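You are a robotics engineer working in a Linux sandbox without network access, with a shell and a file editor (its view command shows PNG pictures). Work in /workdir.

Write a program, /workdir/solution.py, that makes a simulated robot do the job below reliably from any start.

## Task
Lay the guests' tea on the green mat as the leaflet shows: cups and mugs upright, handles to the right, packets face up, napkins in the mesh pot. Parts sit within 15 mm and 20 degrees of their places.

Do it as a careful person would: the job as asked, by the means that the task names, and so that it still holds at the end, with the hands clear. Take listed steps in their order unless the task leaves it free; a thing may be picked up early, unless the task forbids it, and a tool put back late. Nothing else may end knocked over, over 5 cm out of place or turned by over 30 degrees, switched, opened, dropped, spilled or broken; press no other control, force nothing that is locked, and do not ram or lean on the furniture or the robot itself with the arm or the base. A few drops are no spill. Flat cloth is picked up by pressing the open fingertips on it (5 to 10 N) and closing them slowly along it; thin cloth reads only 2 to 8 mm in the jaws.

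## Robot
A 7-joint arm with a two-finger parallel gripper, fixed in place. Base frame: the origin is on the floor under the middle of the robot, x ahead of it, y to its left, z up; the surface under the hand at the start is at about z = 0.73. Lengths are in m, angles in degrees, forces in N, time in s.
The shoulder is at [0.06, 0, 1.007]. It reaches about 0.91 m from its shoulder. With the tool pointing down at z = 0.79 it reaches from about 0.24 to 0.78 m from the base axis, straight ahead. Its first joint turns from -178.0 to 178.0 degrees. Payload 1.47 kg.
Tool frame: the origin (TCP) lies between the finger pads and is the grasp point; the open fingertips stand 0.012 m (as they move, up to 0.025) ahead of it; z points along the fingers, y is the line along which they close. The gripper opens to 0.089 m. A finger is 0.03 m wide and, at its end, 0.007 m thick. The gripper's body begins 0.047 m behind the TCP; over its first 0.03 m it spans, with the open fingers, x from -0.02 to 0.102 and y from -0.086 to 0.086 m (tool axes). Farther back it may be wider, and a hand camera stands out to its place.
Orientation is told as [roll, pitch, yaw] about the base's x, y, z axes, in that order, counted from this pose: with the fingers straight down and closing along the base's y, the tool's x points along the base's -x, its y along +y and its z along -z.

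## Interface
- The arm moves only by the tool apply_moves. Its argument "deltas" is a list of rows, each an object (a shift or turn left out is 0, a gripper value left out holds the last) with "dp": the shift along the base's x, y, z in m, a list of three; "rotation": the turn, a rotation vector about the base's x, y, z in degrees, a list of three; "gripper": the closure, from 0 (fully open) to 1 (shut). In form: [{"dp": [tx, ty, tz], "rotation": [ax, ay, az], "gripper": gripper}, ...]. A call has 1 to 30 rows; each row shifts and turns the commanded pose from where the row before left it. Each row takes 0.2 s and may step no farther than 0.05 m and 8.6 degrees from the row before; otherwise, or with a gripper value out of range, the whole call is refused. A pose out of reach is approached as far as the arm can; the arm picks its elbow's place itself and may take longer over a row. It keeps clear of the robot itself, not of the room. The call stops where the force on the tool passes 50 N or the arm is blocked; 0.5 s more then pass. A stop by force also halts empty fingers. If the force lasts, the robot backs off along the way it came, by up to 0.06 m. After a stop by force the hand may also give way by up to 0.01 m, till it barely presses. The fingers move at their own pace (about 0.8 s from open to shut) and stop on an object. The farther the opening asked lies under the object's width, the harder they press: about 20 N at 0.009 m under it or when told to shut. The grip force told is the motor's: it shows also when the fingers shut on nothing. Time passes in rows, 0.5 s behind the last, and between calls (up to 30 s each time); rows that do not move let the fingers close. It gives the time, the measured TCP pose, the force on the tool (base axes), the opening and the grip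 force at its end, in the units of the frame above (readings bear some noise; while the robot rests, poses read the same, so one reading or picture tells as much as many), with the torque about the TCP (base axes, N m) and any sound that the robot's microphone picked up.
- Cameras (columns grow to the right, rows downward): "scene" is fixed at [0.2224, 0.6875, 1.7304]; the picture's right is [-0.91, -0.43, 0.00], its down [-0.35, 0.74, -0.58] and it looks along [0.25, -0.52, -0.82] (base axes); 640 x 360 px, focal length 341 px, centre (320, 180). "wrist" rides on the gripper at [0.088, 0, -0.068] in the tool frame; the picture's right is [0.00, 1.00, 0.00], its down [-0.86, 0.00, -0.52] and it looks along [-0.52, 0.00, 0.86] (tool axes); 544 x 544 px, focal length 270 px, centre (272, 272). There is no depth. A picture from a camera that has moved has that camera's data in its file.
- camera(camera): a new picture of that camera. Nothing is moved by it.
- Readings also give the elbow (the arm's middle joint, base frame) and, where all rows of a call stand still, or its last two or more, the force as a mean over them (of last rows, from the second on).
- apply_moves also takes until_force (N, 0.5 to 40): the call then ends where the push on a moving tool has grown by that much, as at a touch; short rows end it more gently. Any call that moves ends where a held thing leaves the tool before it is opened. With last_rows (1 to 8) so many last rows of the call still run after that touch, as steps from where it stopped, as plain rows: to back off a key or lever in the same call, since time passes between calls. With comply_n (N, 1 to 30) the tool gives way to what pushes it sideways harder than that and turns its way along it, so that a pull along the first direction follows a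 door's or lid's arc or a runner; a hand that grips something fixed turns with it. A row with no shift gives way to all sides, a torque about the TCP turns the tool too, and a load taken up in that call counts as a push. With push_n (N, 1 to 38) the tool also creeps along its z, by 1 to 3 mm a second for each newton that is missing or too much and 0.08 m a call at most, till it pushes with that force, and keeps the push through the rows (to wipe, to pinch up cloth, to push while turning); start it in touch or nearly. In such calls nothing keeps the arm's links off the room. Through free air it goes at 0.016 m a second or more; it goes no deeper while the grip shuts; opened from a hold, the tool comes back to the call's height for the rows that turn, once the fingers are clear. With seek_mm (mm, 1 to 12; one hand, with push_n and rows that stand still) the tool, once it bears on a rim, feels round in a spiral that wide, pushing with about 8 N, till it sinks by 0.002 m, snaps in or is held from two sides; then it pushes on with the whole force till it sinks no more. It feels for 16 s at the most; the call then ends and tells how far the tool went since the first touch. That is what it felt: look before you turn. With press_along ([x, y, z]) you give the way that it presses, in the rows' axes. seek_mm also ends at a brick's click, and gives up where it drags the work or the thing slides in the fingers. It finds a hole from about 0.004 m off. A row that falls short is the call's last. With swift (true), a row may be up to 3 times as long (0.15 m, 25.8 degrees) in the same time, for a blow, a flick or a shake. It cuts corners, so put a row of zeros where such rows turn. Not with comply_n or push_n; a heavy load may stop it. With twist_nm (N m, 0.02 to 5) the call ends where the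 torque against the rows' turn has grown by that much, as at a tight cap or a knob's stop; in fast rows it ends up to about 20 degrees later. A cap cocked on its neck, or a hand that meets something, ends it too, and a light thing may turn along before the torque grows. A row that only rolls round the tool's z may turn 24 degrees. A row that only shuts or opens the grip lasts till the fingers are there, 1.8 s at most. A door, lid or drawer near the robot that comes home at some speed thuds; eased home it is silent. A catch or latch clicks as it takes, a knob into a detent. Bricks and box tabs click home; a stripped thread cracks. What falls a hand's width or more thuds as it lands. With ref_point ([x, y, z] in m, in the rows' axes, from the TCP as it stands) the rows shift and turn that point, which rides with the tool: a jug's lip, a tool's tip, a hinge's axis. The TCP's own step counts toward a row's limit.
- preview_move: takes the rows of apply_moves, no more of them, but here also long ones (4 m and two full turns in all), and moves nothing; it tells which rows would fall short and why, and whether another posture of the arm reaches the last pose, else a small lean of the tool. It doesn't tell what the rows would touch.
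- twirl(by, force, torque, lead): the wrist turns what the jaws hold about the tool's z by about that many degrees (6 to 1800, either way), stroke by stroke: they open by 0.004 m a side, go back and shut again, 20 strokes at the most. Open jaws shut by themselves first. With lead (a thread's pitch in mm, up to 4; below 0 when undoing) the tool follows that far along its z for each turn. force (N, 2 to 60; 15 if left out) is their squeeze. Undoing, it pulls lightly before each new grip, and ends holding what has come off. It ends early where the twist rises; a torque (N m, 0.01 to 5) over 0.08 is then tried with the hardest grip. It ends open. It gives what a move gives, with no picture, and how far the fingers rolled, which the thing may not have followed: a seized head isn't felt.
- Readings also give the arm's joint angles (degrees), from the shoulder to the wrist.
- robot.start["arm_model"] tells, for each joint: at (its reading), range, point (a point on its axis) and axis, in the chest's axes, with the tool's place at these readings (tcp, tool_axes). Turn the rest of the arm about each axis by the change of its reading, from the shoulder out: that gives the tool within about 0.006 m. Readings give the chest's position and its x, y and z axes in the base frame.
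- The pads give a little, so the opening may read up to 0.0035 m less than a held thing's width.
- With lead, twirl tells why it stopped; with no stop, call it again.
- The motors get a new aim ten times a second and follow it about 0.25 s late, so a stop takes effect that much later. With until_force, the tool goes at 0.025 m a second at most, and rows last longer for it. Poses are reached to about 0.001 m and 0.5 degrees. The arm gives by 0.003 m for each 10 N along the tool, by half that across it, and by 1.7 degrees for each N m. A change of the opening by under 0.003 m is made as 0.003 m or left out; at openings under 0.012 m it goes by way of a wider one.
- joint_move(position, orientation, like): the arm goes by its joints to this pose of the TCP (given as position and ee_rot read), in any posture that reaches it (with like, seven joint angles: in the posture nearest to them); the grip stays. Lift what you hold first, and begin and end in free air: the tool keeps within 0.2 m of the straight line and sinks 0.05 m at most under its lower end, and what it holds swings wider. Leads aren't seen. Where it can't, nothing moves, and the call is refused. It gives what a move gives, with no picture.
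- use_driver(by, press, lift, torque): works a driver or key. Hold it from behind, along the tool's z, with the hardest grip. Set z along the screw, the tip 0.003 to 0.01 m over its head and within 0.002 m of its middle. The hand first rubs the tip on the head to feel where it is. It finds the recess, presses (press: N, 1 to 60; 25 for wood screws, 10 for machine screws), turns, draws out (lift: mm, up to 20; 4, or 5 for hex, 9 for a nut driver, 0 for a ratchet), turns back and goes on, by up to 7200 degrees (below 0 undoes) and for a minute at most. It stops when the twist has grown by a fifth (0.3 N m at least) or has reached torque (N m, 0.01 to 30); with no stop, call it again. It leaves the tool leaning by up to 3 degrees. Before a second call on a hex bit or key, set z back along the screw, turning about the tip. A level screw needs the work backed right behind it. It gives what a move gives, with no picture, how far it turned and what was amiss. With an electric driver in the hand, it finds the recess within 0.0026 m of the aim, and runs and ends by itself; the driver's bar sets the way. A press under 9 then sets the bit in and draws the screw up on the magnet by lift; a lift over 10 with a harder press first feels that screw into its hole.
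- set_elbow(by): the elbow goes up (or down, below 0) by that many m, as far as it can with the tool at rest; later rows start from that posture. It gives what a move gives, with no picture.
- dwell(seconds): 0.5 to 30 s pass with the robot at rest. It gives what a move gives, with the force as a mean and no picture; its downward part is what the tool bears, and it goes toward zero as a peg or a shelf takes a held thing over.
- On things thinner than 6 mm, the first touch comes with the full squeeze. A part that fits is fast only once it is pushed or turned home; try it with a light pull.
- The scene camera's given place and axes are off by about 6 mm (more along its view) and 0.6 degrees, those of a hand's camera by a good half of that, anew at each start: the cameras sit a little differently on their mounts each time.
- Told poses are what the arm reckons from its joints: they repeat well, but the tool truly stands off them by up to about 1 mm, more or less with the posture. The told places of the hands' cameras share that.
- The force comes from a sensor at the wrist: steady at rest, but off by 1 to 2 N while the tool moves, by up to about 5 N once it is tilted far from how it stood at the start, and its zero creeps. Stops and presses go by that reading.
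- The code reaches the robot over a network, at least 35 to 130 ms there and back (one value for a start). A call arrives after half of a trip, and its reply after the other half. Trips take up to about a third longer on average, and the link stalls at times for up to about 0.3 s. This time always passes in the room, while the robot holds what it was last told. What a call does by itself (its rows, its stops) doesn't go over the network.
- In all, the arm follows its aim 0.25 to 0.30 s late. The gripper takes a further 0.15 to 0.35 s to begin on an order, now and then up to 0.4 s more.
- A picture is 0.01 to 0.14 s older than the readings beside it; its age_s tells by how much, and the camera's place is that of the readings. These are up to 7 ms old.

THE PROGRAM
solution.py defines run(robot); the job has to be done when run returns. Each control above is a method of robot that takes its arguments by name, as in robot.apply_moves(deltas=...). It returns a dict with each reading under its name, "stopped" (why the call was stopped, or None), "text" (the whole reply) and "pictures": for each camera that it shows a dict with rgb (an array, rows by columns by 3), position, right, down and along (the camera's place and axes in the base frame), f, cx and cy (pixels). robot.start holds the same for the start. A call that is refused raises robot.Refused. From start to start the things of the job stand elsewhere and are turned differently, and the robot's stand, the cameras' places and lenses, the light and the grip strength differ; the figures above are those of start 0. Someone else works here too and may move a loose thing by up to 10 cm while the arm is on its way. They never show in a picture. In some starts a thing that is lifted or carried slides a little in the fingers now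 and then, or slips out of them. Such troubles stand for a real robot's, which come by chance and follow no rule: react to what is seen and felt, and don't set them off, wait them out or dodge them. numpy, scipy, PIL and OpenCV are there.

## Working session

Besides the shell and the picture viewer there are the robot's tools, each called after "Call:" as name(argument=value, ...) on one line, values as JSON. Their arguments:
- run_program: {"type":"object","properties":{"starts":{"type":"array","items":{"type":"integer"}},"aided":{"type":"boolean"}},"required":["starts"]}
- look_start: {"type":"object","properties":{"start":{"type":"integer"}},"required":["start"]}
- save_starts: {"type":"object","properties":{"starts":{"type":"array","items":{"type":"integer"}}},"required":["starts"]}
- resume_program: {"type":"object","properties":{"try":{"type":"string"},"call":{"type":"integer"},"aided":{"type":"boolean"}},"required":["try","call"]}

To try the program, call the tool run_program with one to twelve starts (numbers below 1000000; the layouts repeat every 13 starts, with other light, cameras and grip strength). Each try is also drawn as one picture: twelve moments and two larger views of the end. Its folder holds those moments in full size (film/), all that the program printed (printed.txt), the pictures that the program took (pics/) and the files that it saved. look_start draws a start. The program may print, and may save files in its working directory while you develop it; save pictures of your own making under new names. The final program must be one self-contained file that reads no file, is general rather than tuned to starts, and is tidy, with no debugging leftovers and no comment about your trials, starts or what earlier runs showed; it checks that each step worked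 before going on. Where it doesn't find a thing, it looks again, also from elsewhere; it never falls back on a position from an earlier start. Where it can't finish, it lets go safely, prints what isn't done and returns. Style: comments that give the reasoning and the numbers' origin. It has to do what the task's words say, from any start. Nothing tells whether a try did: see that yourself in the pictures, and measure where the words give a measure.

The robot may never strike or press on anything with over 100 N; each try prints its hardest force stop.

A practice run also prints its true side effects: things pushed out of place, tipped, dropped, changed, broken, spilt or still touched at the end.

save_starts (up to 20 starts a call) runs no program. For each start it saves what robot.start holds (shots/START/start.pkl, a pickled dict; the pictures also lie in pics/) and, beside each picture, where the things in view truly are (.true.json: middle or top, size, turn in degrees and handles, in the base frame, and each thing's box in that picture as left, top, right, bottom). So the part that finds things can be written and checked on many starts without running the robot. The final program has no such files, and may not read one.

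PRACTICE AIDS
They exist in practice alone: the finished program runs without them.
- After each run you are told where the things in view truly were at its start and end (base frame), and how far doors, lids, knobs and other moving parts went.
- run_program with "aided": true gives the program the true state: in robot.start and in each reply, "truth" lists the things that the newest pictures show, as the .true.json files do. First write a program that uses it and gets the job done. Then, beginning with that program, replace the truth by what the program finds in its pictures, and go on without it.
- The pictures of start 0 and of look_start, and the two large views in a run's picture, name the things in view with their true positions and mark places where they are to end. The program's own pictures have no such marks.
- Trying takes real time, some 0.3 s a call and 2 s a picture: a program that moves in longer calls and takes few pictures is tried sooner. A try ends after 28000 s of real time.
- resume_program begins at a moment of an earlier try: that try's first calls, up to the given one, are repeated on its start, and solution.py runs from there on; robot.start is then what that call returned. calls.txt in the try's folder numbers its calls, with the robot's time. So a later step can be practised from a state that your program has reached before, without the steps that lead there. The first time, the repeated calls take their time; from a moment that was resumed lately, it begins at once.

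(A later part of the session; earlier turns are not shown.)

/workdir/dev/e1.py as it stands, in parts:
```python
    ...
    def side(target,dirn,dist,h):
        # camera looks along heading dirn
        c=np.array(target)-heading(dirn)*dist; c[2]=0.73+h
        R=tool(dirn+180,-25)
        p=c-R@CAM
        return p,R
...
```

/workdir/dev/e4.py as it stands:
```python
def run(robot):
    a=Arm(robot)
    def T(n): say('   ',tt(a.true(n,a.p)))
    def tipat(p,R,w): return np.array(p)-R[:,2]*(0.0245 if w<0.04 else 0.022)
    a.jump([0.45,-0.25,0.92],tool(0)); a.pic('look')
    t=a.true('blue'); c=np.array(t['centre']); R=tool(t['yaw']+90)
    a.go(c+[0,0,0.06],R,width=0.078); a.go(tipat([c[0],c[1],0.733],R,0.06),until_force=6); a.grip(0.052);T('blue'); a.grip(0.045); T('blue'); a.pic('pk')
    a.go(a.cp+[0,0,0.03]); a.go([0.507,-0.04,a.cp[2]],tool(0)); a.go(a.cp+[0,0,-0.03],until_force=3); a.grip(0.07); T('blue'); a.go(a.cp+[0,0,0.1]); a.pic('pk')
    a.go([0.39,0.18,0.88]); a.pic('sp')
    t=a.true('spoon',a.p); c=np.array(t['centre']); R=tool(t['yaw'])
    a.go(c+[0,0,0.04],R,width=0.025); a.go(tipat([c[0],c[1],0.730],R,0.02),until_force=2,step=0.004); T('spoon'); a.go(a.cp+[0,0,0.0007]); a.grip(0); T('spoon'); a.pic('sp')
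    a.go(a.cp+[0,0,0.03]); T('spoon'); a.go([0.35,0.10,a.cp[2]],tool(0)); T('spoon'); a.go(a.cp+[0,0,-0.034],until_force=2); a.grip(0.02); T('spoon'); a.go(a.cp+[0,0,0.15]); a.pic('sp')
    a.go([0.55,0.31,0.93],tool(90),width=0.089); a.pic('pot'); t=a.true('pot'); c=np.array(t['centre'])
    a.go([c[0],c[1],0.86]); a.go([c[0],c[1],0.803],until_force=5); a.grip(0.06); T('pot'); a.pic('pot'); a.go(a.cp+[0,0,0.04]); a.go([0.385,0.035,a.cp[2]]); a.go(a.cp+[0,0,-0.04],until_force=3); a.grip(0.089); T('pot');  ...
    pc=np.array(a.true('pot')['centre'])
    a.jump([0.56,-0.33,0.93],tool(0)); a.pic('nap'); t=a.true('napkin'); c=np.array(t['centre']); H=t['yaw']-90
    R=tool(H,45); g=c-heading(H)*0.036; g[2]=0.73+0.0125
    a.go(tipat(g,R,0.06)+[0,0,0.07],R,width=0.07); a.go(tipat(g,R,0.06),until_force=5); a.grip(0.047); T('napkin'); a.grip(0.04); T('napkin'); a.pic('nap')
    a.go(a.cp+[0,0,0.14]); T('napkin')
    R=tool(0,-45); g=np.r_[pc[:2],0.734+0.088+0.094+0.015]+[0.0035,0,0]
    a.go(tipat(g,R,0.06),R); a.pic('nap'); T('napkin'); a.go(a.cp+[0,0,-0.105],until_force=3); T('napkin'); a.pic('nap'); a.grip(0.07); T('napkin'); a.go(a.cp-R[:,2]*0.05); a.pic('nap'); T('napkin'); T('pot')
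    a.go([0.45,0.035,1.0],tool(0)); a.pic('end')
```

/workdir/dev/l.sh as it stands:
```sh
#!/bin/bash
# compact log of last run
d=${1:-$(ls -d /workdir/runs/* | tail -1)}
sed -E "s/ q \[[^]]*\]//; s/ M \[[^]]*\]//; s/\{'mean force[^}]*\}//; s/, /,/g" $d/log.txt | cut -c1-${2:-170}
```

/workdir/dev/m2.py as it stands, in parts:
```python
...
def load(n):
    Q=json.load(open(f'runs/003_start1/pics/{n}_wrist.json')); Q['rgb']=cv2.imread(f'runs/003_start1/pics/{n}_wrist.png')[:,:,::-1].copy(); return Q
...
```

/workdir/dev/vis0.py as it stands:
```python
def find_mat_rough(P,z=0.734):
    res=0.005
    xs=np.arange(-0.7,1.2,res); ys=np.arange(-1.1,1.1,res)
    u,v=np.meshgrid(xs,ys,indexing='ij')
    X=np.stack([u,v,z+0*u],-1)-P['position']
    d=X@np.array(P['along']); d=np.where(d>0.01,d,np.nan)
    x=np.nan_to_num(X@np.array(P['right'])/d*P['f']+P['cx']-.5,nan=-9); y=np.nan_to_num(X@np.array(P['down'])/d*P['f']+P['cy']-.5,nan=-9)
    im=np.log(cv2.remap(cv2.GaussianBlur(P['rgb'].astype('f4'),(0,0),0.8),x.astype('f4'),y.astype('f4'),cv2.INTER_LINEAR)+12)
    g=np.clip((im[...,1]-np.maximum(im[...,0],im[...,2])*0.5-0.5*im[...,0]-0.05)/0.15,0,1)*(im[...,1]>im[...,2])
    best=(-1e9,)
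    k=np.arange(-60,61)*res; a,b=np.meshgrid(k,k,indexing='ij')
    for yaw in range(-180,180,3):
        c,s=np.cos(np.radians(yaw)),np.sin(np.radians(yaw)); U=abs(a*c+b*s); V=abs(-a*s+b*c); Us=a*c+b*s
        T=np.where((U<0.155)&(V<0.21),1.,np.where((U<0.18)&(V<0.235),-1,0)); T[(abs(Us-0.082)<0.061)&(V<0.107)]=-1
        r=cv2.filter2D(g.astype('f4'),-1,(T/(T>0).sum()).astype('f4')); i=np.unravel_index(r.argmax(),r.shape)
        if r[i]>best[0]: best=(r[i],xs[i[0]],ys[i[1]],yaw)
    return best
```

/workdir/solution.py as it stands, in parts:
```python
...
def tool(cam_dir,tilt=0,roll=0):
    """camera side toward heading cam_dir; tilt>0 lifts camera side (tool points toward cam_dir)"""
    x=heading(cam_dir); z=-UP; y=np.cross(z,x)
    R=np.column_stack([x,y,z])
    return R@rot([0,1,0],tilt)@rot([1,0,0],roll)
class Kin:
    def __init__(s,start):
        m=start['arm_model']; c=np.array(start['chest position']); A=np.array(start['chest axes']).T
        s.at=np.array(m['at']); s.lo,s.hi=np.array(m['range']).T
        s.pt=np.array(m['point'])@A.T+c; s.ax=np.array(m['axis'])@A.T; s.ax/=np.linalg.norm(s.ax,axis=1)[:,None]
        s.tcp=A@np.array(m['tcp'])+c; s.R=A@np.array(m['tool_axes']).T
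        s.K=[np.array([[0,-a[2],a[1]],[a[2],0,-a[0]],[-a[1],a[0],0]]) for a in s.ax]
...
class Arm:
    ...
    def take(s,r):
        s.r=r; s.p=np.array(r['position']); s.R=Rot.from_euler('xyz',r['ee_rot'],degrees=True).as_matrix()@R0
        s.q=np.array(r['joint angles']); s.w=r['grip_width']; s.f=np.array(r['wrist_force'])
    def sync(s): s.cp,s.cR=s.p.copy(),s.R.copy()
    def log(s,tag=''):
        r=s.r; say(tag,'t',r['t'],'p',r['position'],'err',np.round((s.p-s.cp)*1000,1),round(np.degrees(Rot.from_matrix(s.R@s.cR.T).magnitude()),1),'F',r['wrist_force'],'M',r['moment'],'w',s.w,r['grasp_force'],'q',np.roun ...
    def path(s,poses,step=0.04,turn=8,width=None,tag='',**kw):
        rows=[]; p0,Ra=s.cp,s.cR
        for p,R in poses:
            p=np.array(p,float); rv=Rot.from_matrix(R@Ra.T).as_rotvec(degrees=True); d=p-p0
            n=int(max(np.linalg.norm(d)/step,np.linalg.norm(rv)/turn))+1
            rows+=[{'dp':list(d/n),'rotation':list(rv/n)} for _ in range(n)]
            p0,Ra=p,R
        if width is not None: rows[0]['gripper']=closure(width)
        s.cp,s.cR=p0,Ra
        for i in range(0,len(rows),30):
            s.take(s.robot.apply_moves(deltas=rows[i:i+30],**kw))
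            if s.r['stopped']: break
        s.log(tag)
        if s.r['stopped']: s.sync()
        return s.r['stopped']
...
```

View /workdir/view/s.png

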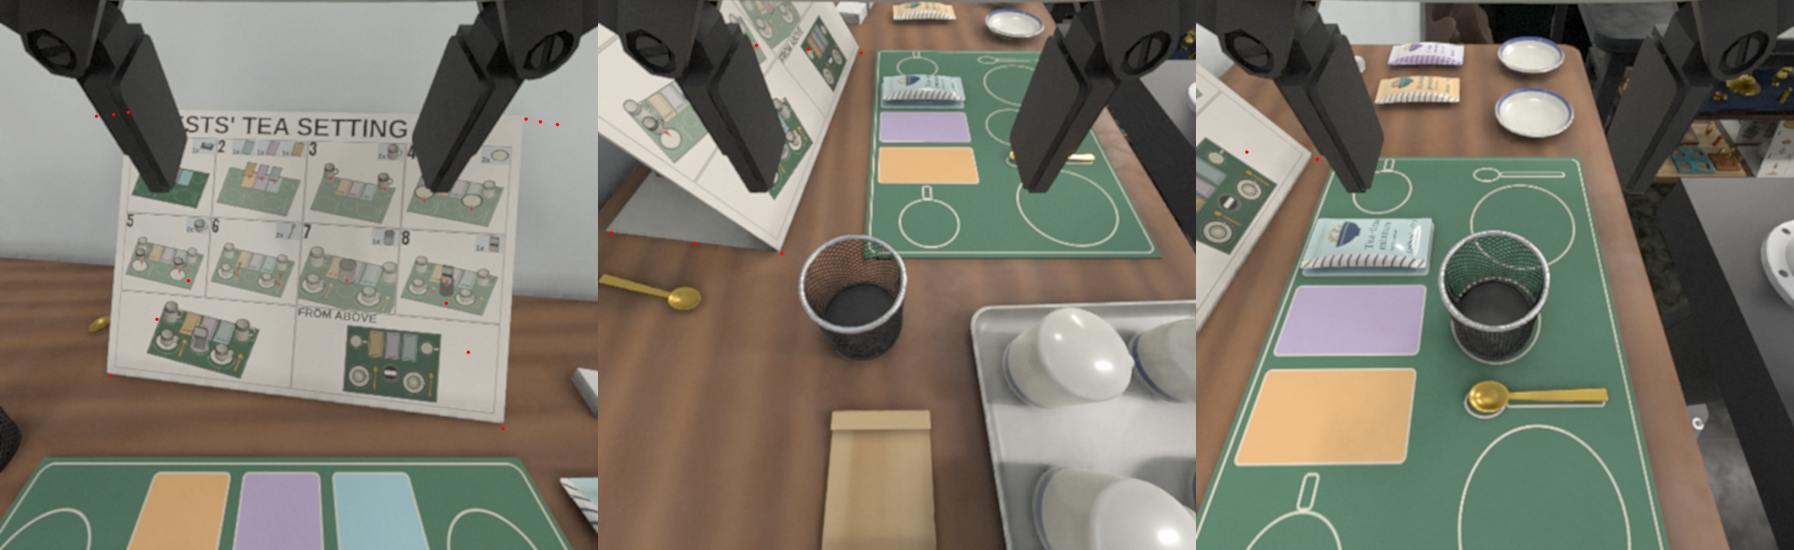

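```bash
mkdir -p /workdir/src; cd /workdir
cat > build.sh <<'E'
#!/bin/bash
cd /workdir
cat src/[0-9]*.py > core.py
if [ "$1" = dev ]; then shift; cat core.py dev/wrap.py $(for f in "$@"; do echo dev/$f.py; done) > solution.py; else cp core.py solution.py; fi
python3 -m py_compile solution.py && wc -l solution.py
E
chmod +x build.sh
cat > src/1_geometry.py <<'E'
"""Lays the guests' tea on the green mat, in the order of the leaflet's steps:
packets, mugs, saucers, cups, spoons, mesh pot, napkins.

The scene camera finds the mat roughly. The hand camera is then calibrated on the mat's
printed lines and finds every part by fitting its outline. Each move is planned against a
model of the hand, the parts, the leaflet and the wall. A part is looked at before it is
gripped and after it is put down, and is taken again if it is not where it belongs.

Lengths are in m and angles in degrees. Poses are 4 x 4 matrices in the base frame. The
mat's frame has x pointing away from the guests and y to their left.
"""
import itertools

import cv2
import numpy as np
from scipy import ndimage, optimize
from scipy.spatial.transform import Rotation

X, Y, Z = np.eye(3)


class Mishap(Exception):
    """A move did not work as planned; the caller looks again and retries."""


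# ---------------------------------------------------------------------------- geometry

def shift(x=0.0, y=0.0, z=0.0):
    pose = np.eye(4)
    pose[:3, 3] = x, y, z
    return pose


def turn(axis, angle):
    pose = np.eye(4)
    pose[:3, :3] = cv2.Rodrigues(np.radians(angle) * np.asarray(axis, float))[0]
    return pose


def nudge(values):
    """The pose change made of three shifts and a rotation vector."""
    return shift(*values[:3]) @ turn(values[3:6], 1.0)


def inverse(pose):
    return np.linalg.inv(pose)


def apply(pose, points):
    """Points (n, 3) carried by one pose, or by each of a stack of poses."""
    return np.asarray(points) @ np.swapaxes(pose[..., :3, :3], -1, -2) + pose[..., None, :3, 3]


def norm(vectors):
    return np.linalg.norm(vectors, axis=-1)


def unit(vectors):
    return vectors / (norm(vectors)[..., None] + 1e-12)


def wrap(angle):
    return (angle + 180.0) % 360.0 - 180.0


def bearing(vector):
    return np.degrees(np.arctan2(vector[..., 1], vector[..., 0]))


def angle_between(pose, other):
    cosine = (np.trace(pose[:3, :3].T @ other[:3, :3]) - 1) / 2
    return np.degrees(np.arccos(np.clip(cosine, -1, 1)))


def apart(pose, other):
    """The distance between two poses as seen from above."""
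    return norm(pose[:2, 3] - other[:2, 3])


def circle(radius, z=0.0, count=48):
    angles = np.linspace(0, 2 * np.pi, count, endpoint=False)
    return np.column_stack([radius * np.cos(angles), radius * np.sin(angles), np.full(count, z)])


def polygon(corners, spacing):
    """Points along a closed polygon, and the direction of the side that each lies on."""
    corners = np.asarray(corners, float)
    points, tangents = [], []
    for start, end in zip(corners, np.roll(corners, -1, axis=0)):
        count = max(1, int(norm(end - start) / spacing))
        points += [start + (end - start) * (k + 0.5) / count for k in range(count)]
        tangents += [unit(end - start)] * count
    return np.array(points), np.array(tangents)


def rectangle(half_x, half_y, z=0.0):
    return np.array([[half_x, half_y, z], [-half_x, half_y, z],
                     [-half_x, -half_y, z], [half_x, -half_y, z]])


class Solid:
    """A box (three half sizes) or a cylinder along z (radius and half height)."""

    def __init__(self, pose, *half):
        self.pose, self.half = pose, np.array(half)
        self.reach = norm(self.half)

    def moved(self, pose):
        return Solid(pose @ self.pose, *self.half)

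    def distance(self, points):
        """Signed distance of the points from the surface, below zero inside."""
        local = np.abs((points - self.pose[:3, 3]) @ self.pose[:3, :3])
        if len(self.half) == 2:
            local = np.stack([np.hypot(local[..., 0], local[..., 1]), local[..., 2]], axis=-1)
        over = local - self.half
        return norm(np.maximum(over, 0)) + np.minimum(over.max(axis=-1), 0)

    def hides(self, eye, points):
        """Which of the points the solid hides from the eye."""
        start = (eye - self.pose[:3, 3]) @ self.pose[:3, :3]
        ray = (points - eye) @ self.pose[:3, :3] + 1e-12
        flat = slice(0, 3) if len(self.half) == 3 else slice(2, 3)
        half = self.half if len(self.half) == 3 else self.half[1:]
        ends = np.stack([(-half - start[flat]) / ray[..., flat], (half - start[flat]) / ray[..., flat]])
        enter, leave = ends.min(axis=0).max(axis=-1), ends.max(axis=0).min(axis=-1)
        if len(self.half) == 2:
            square = (ray[..., :2] ** 2).sum(axis=-1)
            middle = -(ray[..., :2] @ start[:2]) / square
            spread = middle ** 2 - (start[:2] @ start[:2] - self.half[0] ** 2) / square
            spread = np.where(spread > 0, np.sqrt(np.abs(spread)), -1.0)
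            enter, leave = np.maximum(enter, middle - spread), np.minimum(leave, middle + spread)
        return (enter < leave) & (enter < 1) & (leave > 0)


E
cat > src/2_arm.py <<'E'
# ---------------------------------------------------------------------------- the arm

OPEN = 0.089
DOWN = turn(X, 180)             # fingers down, with the camera's side of the hand toward +x
TOLD_ZERO = turn(Y, 180)        # the pose from which the robot counts its orientation
CAMERA_PLACE = np.array([0.088, 0.0, -0.068])


def finger_swing(width):
    """The angle (rad) of the 55 mm links that carry the fingers, as seen in the pictures."""
    return np.arcsin((width / 2 - 0.009) / 0.055)


def finger_reach(width):
    """How far the fingertips stand ahead of the TCP: 12 mm when open, 25 mm when shut."""
    return 0.055 * np.cos(finger_swing(width)) - 0.030


def hand_at(point, yaw=0.0, tilt=0.0, roll=0.0):
    """A tool pose whose camera side faces yaw. A tilt above zero raises the camera side."""
    return shift(*point) @ turn(Z, yaw) @ DOWN @ turn(Y, tilt) @ turn(X, roll)


def finger_balls(width):
    """Balls (x, y, z, radius) in the tool frame that fill both pads."""
    tip, pad = finger_reach(width), width / 2
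    balls = [(x, pad + 0.0035, tip - back, 0.0035) for back in (0.0035, 0.009) for x in (-0.0115, 0, 0.0115)]
    balls += [(x, pad + 0.006, tip - back, 0.006) for back in (0.018, 0.027, 0.036) for x in (-0.009, 0, 0.009)]
    return np.vstack([balls, np.array(balls) * (1, -1, 1, 1)])


def knuckle_balls(width):
    """Balls that fill the links between the pads and the gripper's body."""
    tip, pad = finger_reach(width), width / 2
    balls = [(x, pad + out, tip - back, 0.008)
             for out, back in ((0.009, 0.046), (0.017, 0.054), (0.026, 0.061)) for x in (-0.005, 0.005)]
    root = np.array([0, 0.035, -0.091])
    bend = root + turn(X, np.degrees(finger_swing(OPEN) - finger_swing(width)))[:3, :3] @ (0, 0.044, 0.019)
    pivot = np.array([0, pad + 0.026, tip - 0.061])
    balls += [(*point, 0.007) for point in (bend, (bend + pivot) / 2, (2 * bend + root) / 3)]
    return np.vstack([balls, np.array(balls) * (1, -1, 1, 1)])


# The gripper's body, the flange, the camera on its strut and the plug opposite it.
BODY_BALLS = np.array(
    [(x, y, -0.058, 0.011) for x in (-0.017, 0, 0.017) for y in np.linspace(-0.04, 0.04, 5)]
    + [(0, y, -0.085, 0.034) for y in (-0.02, 0, 0.02)] + [(0, y, -0.122, 0.039) for y in (-0.015, 0.015)]
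    + [(0, 0, z, 0.043) for z in (-0.155, -0.185, -0.215)] + [(0, 0, -0.255, 0.052)]
    + [(0.094, 0, -0.080, 0.022), (0.062, 0, -0.105, 0.014), (-0.045, 0, -0.102, 0.022)])


class Kinematics:
    """The arm's model from robot.start, solved for many poses at once."""

    def __init__(self, start):
        model = start["arm_model"]
        chest = np.eye(4)
        chest[:3, :3], chest[:3, 3] = np.transpose(start["chest axes"]), start["chest position"]
        self.zero = np.array(model["at"])
        # 6 degrees in reserve, since the arm's own choice of elbow differs a little from ours.
        self.low, self.high = np.transpose(model["range"]) + np.array([[6.0], [-6.0]])
        self.points = apply(chest, model["point"])
        self.axes = unit(np.array(model["axis"]) @ chest[:3, :3].T)
        self.tool = np.eye(4)
        self.tool[:3, :3], self.tool[:3, 3] = np.transpose(model["tool_axes"]), model["tcp"]
        self.tool = chest @ self.tool
        self.shoulder = self.points[1]

    def forward(self, joints):
        """The tool's poses, with a point on each joint's axis and that axis."""
        chain = np.tile(np.eye(4), (len(joints), 1, 1))
        points, axes = [], []
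        for point, axis, angle in zip(self.points, self.axes, np.radians(joints - self.zero).T):
            points.append(chain[:, :3, :3] @ point + chain[:, :3, 3])
            axes.append(chain[:, :3, :3] @ axis)
            link = np.tile(np.eye(4), (len(joints), 1, 1))
            link[:, :3, :3] = Rotation.from_rotvec(angle[:, None] * axis).as_matrix()
            link[:, :3, 3] = point - link[:, :3, :3] @ point
            chain = chain @ link
        return chain @ self.tool, np.stack(points, axis=1), np.stack(axes, axis=1)

    def refine(self, poses, joints, rounds):
        """Damped least squares that draws the elbow upright. Gives the joints and which hit."""
        for _ in range(rounds):
            tools, points, axes = self.forward(joints)
            twist = Rotation.from_matrix(poses[:, :3, :3] @ np.swapaxes(tools[:, :3, :3], 1, 2)).as_rotvec()
            error = np.hstack([poses[:, :3, 3] - tools[:, :3, 3], 0.25 * twist])
            rates = np.concatenate([np.cross(axes, tools[:, None, :3, 3] - points), 0.25 * axes], axis=2)
            pull = np.zeros_like(joints)
            pull[:, 2] = -0.1 * np.radians(joints[:, 2])
            rest = error - np.einsum("nji,nj->ni", rates, pull)
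            solved = np.linalg.solve(np.swapaxes(rates, 1, 2) @ rates + 1e-4 * np.eye(6), rest[..., None])
            step = np.degrees(pull + (rates @ solved)[..., 0])
            step *= np.minimum(1, 20 / (np.abs(step).max(axis=1, keepdims=True) + 1e-9))
            joints = np.clip(joints + step, self.low, self.high)
        return joints, norm(error) < 0.001

    def solve(self, poses):
        """Joints in the plain posture: the elbow up, the arm swung toward the wrist."""
        joints = np.tile([0.0, 0, 0, 100, 0, 78, 0], (len(poses), 1))
        joints[:, 0] = bearing(poses[:, :3, 3] - 0.2 * poses[:, :3, 2] - self.shoulder)
        joints[:, 6] = wrap(joints[:, 0] - yaw_of(poses))
        joints, hit = self.refine(poses, np.clip(joints, self.low, self.high), 22)
        # A nearly straight elbow is slow and soft, and a forearm rolled far over is a dead end.
        return joints, hit & (joints[:, 3] > 27) & (np.abs(joints[:, 4]) < 115)

    def follow(self, poses, joints):
        """Joints along a path from the given ones on, or None where the arm cannot follow."""
        track = [np.array([joints], float)]
        for pose in poses:
            joints, hit = self.refine(pose[None], track[-1], 4)
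            if not hit[0]:
                joints, hit = self.refine(pose[None], joints, 8)
            if not hit[0] or np.abs(joints - track[-1]).max() > 35:
                return None
            track.append(joints)
        return np.vstack(track[1:])

    def wrist_balls(self, joints):
        """Balls (n, m, 4) that fill the wrist's housing and the forearm."""
        _, points, axes = self.forward(joints)
        wrist = points[:, 5]
        centres = [wrist + 0.035 * axes[:, 5], wrist - 0.035 * axes[:, 5]]
        centres += [wrist - back * axes[:, 4] for back in (0.0, 0.06, 0.12, 0.18, 0.24)]
        radii = np.tile([[0.05]] * 2 + [[0.06]] * 5, (len(joints), 1, 1))
        return np.concatenate([np.stack(centres, axis=1), radii], axis=2)


def yaw_of(poses):
    """Where the camera side of a tool pose faces, once its lean is taken out."""
    return np.degrees(np.arctan2(poses[..., 1, 0] + poses[..., 0, 1], poses[..., 0, 0] - poses[..., 1, 1]))


def blend(start, end, spin=None):
    """Poses from start to end, at most 15 mm and 6 degrees apart; spin is the turn about z."""
    yaws = yaw_of(start), yaw_of(end)
    spin = wrap(yaws[1] - yaws[0]) if spin is None else spin
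    leans = [Rotation.from_matrix((turn(Z, -yaw) @ pose @ DOWN)[:3, :3]).as_rotvec(degrees=True)
             for yaw, pose in zip(yaws, (start, end))]
    way = end[:3, 3] - start[:3, 3]
    count = int(max(norm(way) / 0.015, (abs(spin) + norm(leans[1] - leans[0])) / 6)) + 1
    return [shift(*(start[:3, 3] + part * way)) @ turn(Z, yaws[0] + part * spin)
            @ turn(leans[0] + part * (leans[1] - leans[0]), 1.0) @ DOWN
            for part in np.arange(1, count + 1) / count]


class Arm:
    """Sends moves, and keeps the commanded pose, from which the robot counts its rows."""

    def __init__(self, robot):
        self.robot = robot
        self.kinematics = Kinematics(robot.start)
        self._read(robot.start)
        self.aim = self.pose

    def _read(self, reply):
        self.pose = shift(*reply["position"])
        self.pose[:3, :3] = Rotation.from_euler("xyz", reply["ee_rot"], degrees=True).as_matrix()
        self.pose = self.pose @ TOLD_ZERO
        self.joints = np.array(reply["joint angles"])
        self.width, self.squeeze = reply["grip_width"], reply["grasp_force"]
        if reply["stopped"]:
            self.aim = self.pose
        return reply["stopped"]

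    def follow(self, poses, touch=None):
        """Goes through the poses, one row each. With touch (N) it ends at a contact.

        Returns why the robot stopped, or None.
        """
        options = {} if touch is None else {"until_force": touch}
        for first in range(0, len(poses), 30):
            rows = []
            for pose in poses[first:first + 30]:
                rotation = Rotation.from_matrix(pose[:3, :3] @ self.aim[:3, :3].T).as_rotvec(degrees=True)
                rows.append({"dp": (pose[:3, 3] - self.aim[:3, 3]).tolist(), "rotation": rotation.tolist()})
                self.aim = pose
            stopped = self._read(self.robot.apply_moves(deltas=rows, **options))
            if stopped:
                return stopped
        # Poses are reached to about 1 mm and 0.5 degrees, so far more means that it fell short.
        if norm(self.pose[:3, 3] - self.aim[:3, 3]) > 0.006 or angle_between(self.pose, self.aim) > 3:
            self.aim = self.pose
            return "it fell short"
        return None

    def go(self, pose, touch=None):
        return self.follow(blend(self.aim, pose), touch)

    def grip(self, width):
        closure = float(np.clip(1 - width / OPEN, 0, 1))
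        self._read(self.robot.apply_moves(deltas=[{"gripper": closure}]))

    def change_posture(self, pose):
        """Goes to the pose by the joints, into the plain posture. Only for free air."""
        joints, _ = self.kinematics.solve(pose[None])
        angles = Rotation.from_matrix((pose @ inverse(TOLD_ZERO))[:3, :3]).as_euler("xyz", degrees=True)
        self._read(self.robot.joint_move(position=pose[:3, 3].tolist(), orientation=angles.tolist(),
                                         like=joints[0].tolist()))
        self.aim = self.pose


E
cat > dev/wrap.py <<'E'


# ======== dev wrapper
import pickle as _pk, time as _time, traceback as _tb
_L=open('log.txt','w')
def say(*a): print(*a,file=_L,flush=True)
class Rec:
    def __init__(s,robot): s._r=robot; s.start=robot.start; s.Refused=robot.Refused; s.n=0; s.calls=0; s.last=robot.start; s.truth=robot.start.get('truth'); s.tag=''; _pk.dump(robot.start,open('start.pkl','wb'))
    def __getattr__(s,name):
        def f(**kw):
            s.calls+=1
            r=getattr(s._r,name)(**kw)
            if r.get('truth'): s.truth=r['truth']
            if name=='camera':
                P=dict(r['pictures'][kw['camera']]); P['rgb']=cv2.imencode('.png',P['rgb'])[1]
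                _pk.dump(dict(P,reading={k:v for k,v in s.last.items() if k not in('pictures','text','truth')},truth=s.truth,call=s.calls,tag=s.tag),open('p%03d.pkl'%s.n,'wb')); say('  #%d pic %d %s'%(s.calls,s.n,s.tag)); s.n+=1
            elif 'position' in r:
                s.last=r; d=kw.get('deltas',[])
                say('  #%d %s n%d%s t%.0f p%s F%s w%.4f/%.0f q%s %s'%(s.calls,name[:5],len(d),' g' if d and 'gripper' in d[0] else ' u' if 'until_force' in kw else '',r['t'],r['position'],r['wrist_force'],r['grip_width'],r['grasp_force'],np.round(r['joint angles']).astype(int).tolist(),(r['stopped'] or '')[:110]),{k:v for k,v in r.items() if 'sound' in k or 'hear' in k} or '')
            return r
        return f
E
cat > dev/e6.py <<'E'
exec(open('/workdir/dev/vis0.py').read()) if False else None
E
cat dev/vis0.py > dev/e6.py; cat >> dev/e6.py <<'E'
def run(robot):
    robot=Rec(robot); a=Arm(robot); K=a.kinematics
    _,x,y,yaw=find_mat_rough(robot.start['pictures']['scene']); M=shift(x,y,0.734)@turn(Z,yaw)
    a.go(shift(z=1.08-a.pose[2,3])@a.pose)
    a.change_posture(hand_at(M[:3,3]+(-0.03,0,0.33),yaw,16))
    def view(u,v,D,H,rays):
        T=apply(M,[[u,v,0]])[0]
        for ray in rays:
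            h=yaw+H if H is not None else bearing(T-K.shoulder)
            R=hand_at((0,0,0),h,16+ray); d=hand_at((0,0,0),h,ray)[:3,2]
            P=shift(*(T-d*D/np.cos(np.radians(ray))**(1 if D>0.35 else 0)-R[:3,:3]@CAMERA_PLACE))@R
            if K.solve(P[None])[1][0]: break
        say(u,v,ray,a.follow(blend(a.aim,P)[1::1])); robot.tag='survey' if D>0.35 else 'calib'; robot.camera(camera='wrist')
    view(0,0,0.40,0,[0])
    view(-0.02,0,0.27,80,[-25]); view(-0.02,0,0.27,0,[0]); view(-0.02,0,0.27,-80,[25]); a.go(shift(z=0.12)@a.aim)
    for u,v in ((0,-0.36),(0.30,-0.36),(0.28,0),(0.30,0.40),(0,0.40)):
        view(u,v,0.40,None if u else 0,[0,10,20,30,40])
E
sed -i 's/blend(a.aim,P)\[1::1\]/blend(a.aim,P)/' dev/e6.py; ./build.sh dev e6
cat > dev/show.py <<'E'
import sys,pickle,glob,numpy as np,cv2
# show.py rundir cols scale idx...   (idx may be run:idx)
d=sys.argv[1]; cols=int(sys.argv[2]); sc=float(sys.argv[3])
ims=[]
for i in sys.argv[4:] or range(len(glob.glob(d+'/p[0-9]*.pkl'))):
    dd=d
    if ':' in str(i): dd,i=i.split(':'); dd=glob.glob('/workdir/runs/%s*'%dd)[0]
    P=pickle.load(open(dd+'/p%03d.pkl'%int(i),'rb')); im=cv2.imdecode(P['rgb'],1)
    if im.shape[0]==544: im=im[:460][::-1,::-1]
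    else: im=cv2.resize(im,(544,306)); im=np.vstack([im,np.zeros((154,544,3),np.uint8)])
    im=cv2.resize(np.ascontiguousarray(im),None,fx=sc,fy=sc,interpolation=cv2.INTER_AREA if sc<1 else cv2.INTER_CUBIC)
    im=np.clip(255*(im/255.)**0.8,0,255).astype(np.uint8)
    cv2.putText(im,'%s %s %s'%(dd.split('/')[-1][:3],i,P.get('tag','')),(4,14),0,0.45,(255,255,0),1); ims.append(im)
while len(ims)%cols: ims.append(np.zeros_like(ims[0]))
cv2.imwrite('/workdir/view/s.png',np.vstack([np.hstack(ims[i:i+cols]) for i in range(0,len(ims),cols)])[:,:,::-1])
E
```

```text
392 solution.py
```

Call:
run_program(starts=[19], aided=true)

```text
start 19: the program ran to its end; ended at 52 s after 22 calls; force stops 0; side effects: none; picture: runs/010_start19/film.png
truly, at the start (base frame, m): banded saucer middle [0.438, -0.217, 0.74], turned -180.0 degrees; banded cup middle [0.404, 0.462, 0.762], turned -174.0 degrees; banded mug middle [0.511, 0.462, 0.77], turned -174.0 degrees; brass spoon middle [0.448, 0.567, 0.733], turned -173.0 degrees; banded saucer middle [0.445, -0.36, 0.74], turned 101.0 degrees; banded cup middle [0.404, 0.369, 0.762], turned 177.0 degrees; banded mug middle [0.512, 0.37, 0.77], turned 177.0 degrees; brass spoon middle [0.862, 0.335, 0.733], turned -124.0 degrees; orange snack packet middle [0.61, -0.261, 0.741], turned -80.0 degrees; purple snack packet middle [0.589, -0.362, 0.741], turned -85.0 degrees; blue snack packet middle [0.599, -0.173, 0.741], turned -89.0 degrees; small mesh pot middle [0.69, 0.375, 0.774], turned -171.0 degrees; napkin bundle middle [0.767, -0.249, 0.739], turned 11.0 degrees; cup tray middle [0.462, 0.416, 0.738], turned -90.0 degrees; green tea mat middle [0.527, 0.085, 0.732], turned -90.0 degrees
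truly, at the end (base frame, m): banded saucer middle [0.438, -0.217, 0.74], turned -180.0 degrees; banded cup middle [0.404, 0.462, 0.762], turned -174.0 degrees; banded mug middle [0.511, 0.462, 0.77], turned -174.0 degrees; brass spoon middle [0.448, 0.567, 0.733], turned -173.0 degrees; banded saucer middle [0.445, -0.36, 0.74], turned 101.0 degrees; banded cup middle [0.404, 0.369, 0.762], turned 177.0 degrees; banded mug middle [0.512, 0.37, 0.77], turned 177.0 degrees; brass spoon middle [0.862, 0.335, 0.733], turned -124.0 degrees; small mesh pot middle [0.69, 0.375, 0.774], turned -171.0 degrees; cup tray middle [0.462, 0.416, 0.738], turned -90.0 degrees; red brittle carton middle [0.495, 0.643, 0.738], turned 2.0 degrees; spoon rest middle [0.661, 0.479, 0.735], turned -90.0 degrees; yellow mailer right inner wall middle [0.492, 0.728, 0.731], turned to 0.0 degrees (shut 90.0, open 0.0); yellow mailer right wall top middle [0.492, 0.763, 0.731], turned to 0.0 degrees (shut 90.0, open 0.0); yellow mailer right outer wall middle [0.492, 0.799, 0.731], turned to -0.0 degrees (shut 90.0, open 0.0); yellow mailer right front ear middle [0.405, 0.81, 0.731], turned to -0.0 degrees (shut 90.0, open 0.0)
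truly, parts that move: yellow mailer right inner wall turns from 90 (shut) to 0 (open) degrees: 0 at the start, 0 to 0 on the way, 0 at the end; yellow mailer right wall top turns from 90 (shut) to 0 (open) degrees: 0 at the start, 0 to 0 on the way, 0 at the end; yellow mailer right outer wall turns from 90 (shut) to 0 (open) degrees: -0 at the start, -0 to -0 on the way, -0 at the end; yellow mailer right front ear turns from 90 (shut) to 0 (open) degrees: -0 at the start, -0 to -0 on the way, -0 at the end
```

```bash
cd /workdir; d=$(ls -d runs/* | tail -1); grep -v pic $d/log.txt | cut -c1-150; python3 dev/show.py $d 3 0.9
```

```text
  #1 apply n8 t3 p[0.2637, 0.2992, 1.0804] F[-0.2, 0.3, -0.2] w0.0887/0 q[56, -23, 0, 121, 0, 82, -124]  
  #2 joint n0 t6 p[0.4897, 0.0947, 1.0644] F[0.1, -0.5, 0.0] w0.0887/0 q[15, -20, 0, 126, -5, 59, 16]  
  #3 apply n3 t8 p[0.454, 0.0954, 1.0437] F[0.1, -0.4, 0.2] w0.0887/0 q[15, -27, 1, 135, -5, 56, 18]  
0 0 0 None
  #5 apply n18 t12 p[0.5032, 0.1114, 0.9252] F[0.4, 0.3, -0.1] w0.0887/0 q[24, 3, -7, 120, -8, 61, -58]  
-0.02 0 -25 None
  #7 apply n18 t17 p[0.4346, 0.0957, 0.9147] F[-0.1, -0.3, 0.2] w0.0887/0 q[13, -22, 3, 153, -6, 34, 20]  
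-0.02 0 0 None
  #9 apply n18 t21 p[0.4762, 0.2286, 0.8696] F[0.4, -0.6, -0.4] w0.0887/0 q[13, 30, 37, 103, -47, 88, 148]  
-0.02 0 25 None
  #11 apply n9 t24 p[0.476, 0.2283, 0.9895] F[0.1, -0.4, -0.2] w0.0887/0 q[14, 21, 38, 95, -42, 99, 138]  
  #12 apply n30 t30 p[0.4553, -0.2063, 1.0373] F[0.0, -0.3, -0.1] w0.0887/0 q[10, -25, -35, 131, -11, 51, -10]  
  #13 apply n4 t32 p[0.4531, -0.2646, 1.0441] F[-0.5, -0.3, -0.1] w0.0887/0 q[14, -17, -47, 120, -4, 58, -31]  
0 -0.36 0 None
  #15 apply n18 t36 p[0.7048, -0.2257, 1.0334] F[-0.2, -0.9, 0.7] w0.0887/0 q[15, 28, -44, 87, 26, 48, -15]  
0.3 -0.36 10 None
  #17 apply n21 t41 p[0.7316, 0.0887, 1.0425] F[0.2, 0.0, 0.2] w0.0887/0 q[30, 32, -33, 71, 19, 66, -9]  
0.28 0 0 None
  #19 apply n23 t47 p[0.7159, 0.4298, 1.0333] F[-0.4, -0.6, 0.0] w0.0887/0 q[41, 54, -21, 37, 19, 65, -5]  
0.3 0.4 10 None
  #21 apply n19 t51 p[0.4498, 0.495, 1.0435] F[0.2, -0.5, 0.5] w0.0887/0 q[85, 27, -39, 78, 4, 70, 50]  
0 0.4 0 None
```

View /workdir/view/s.png

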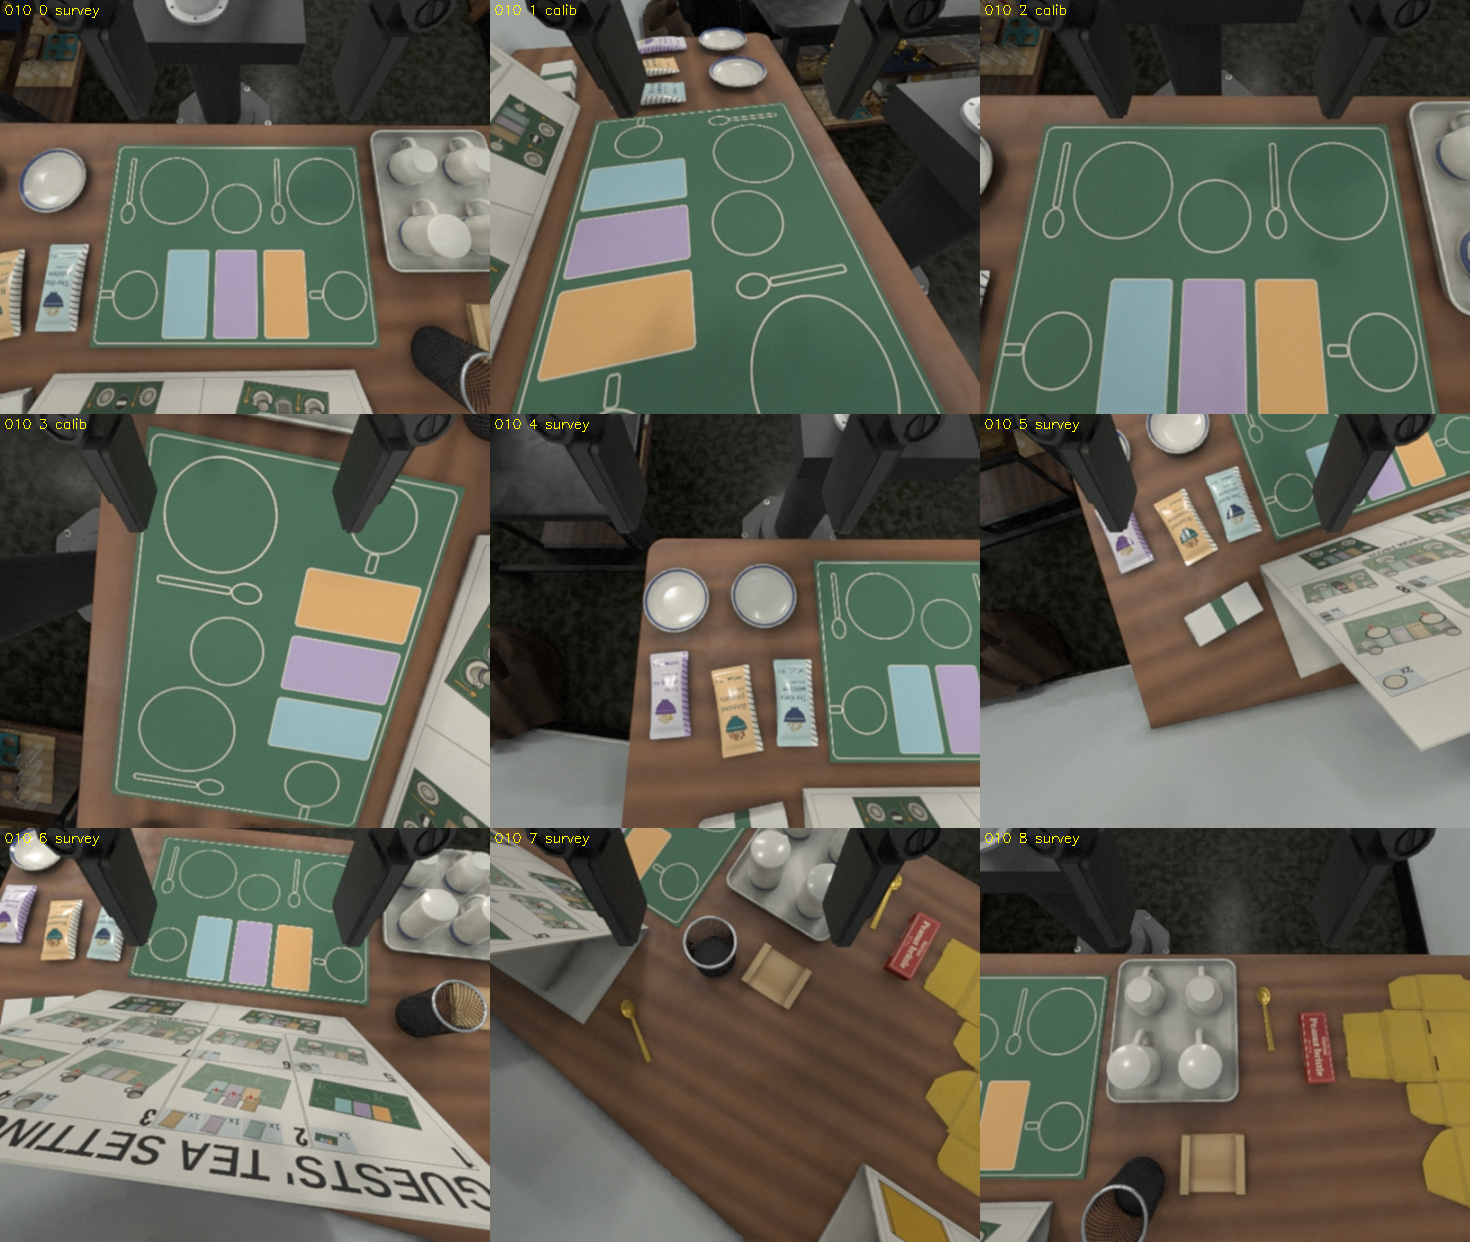

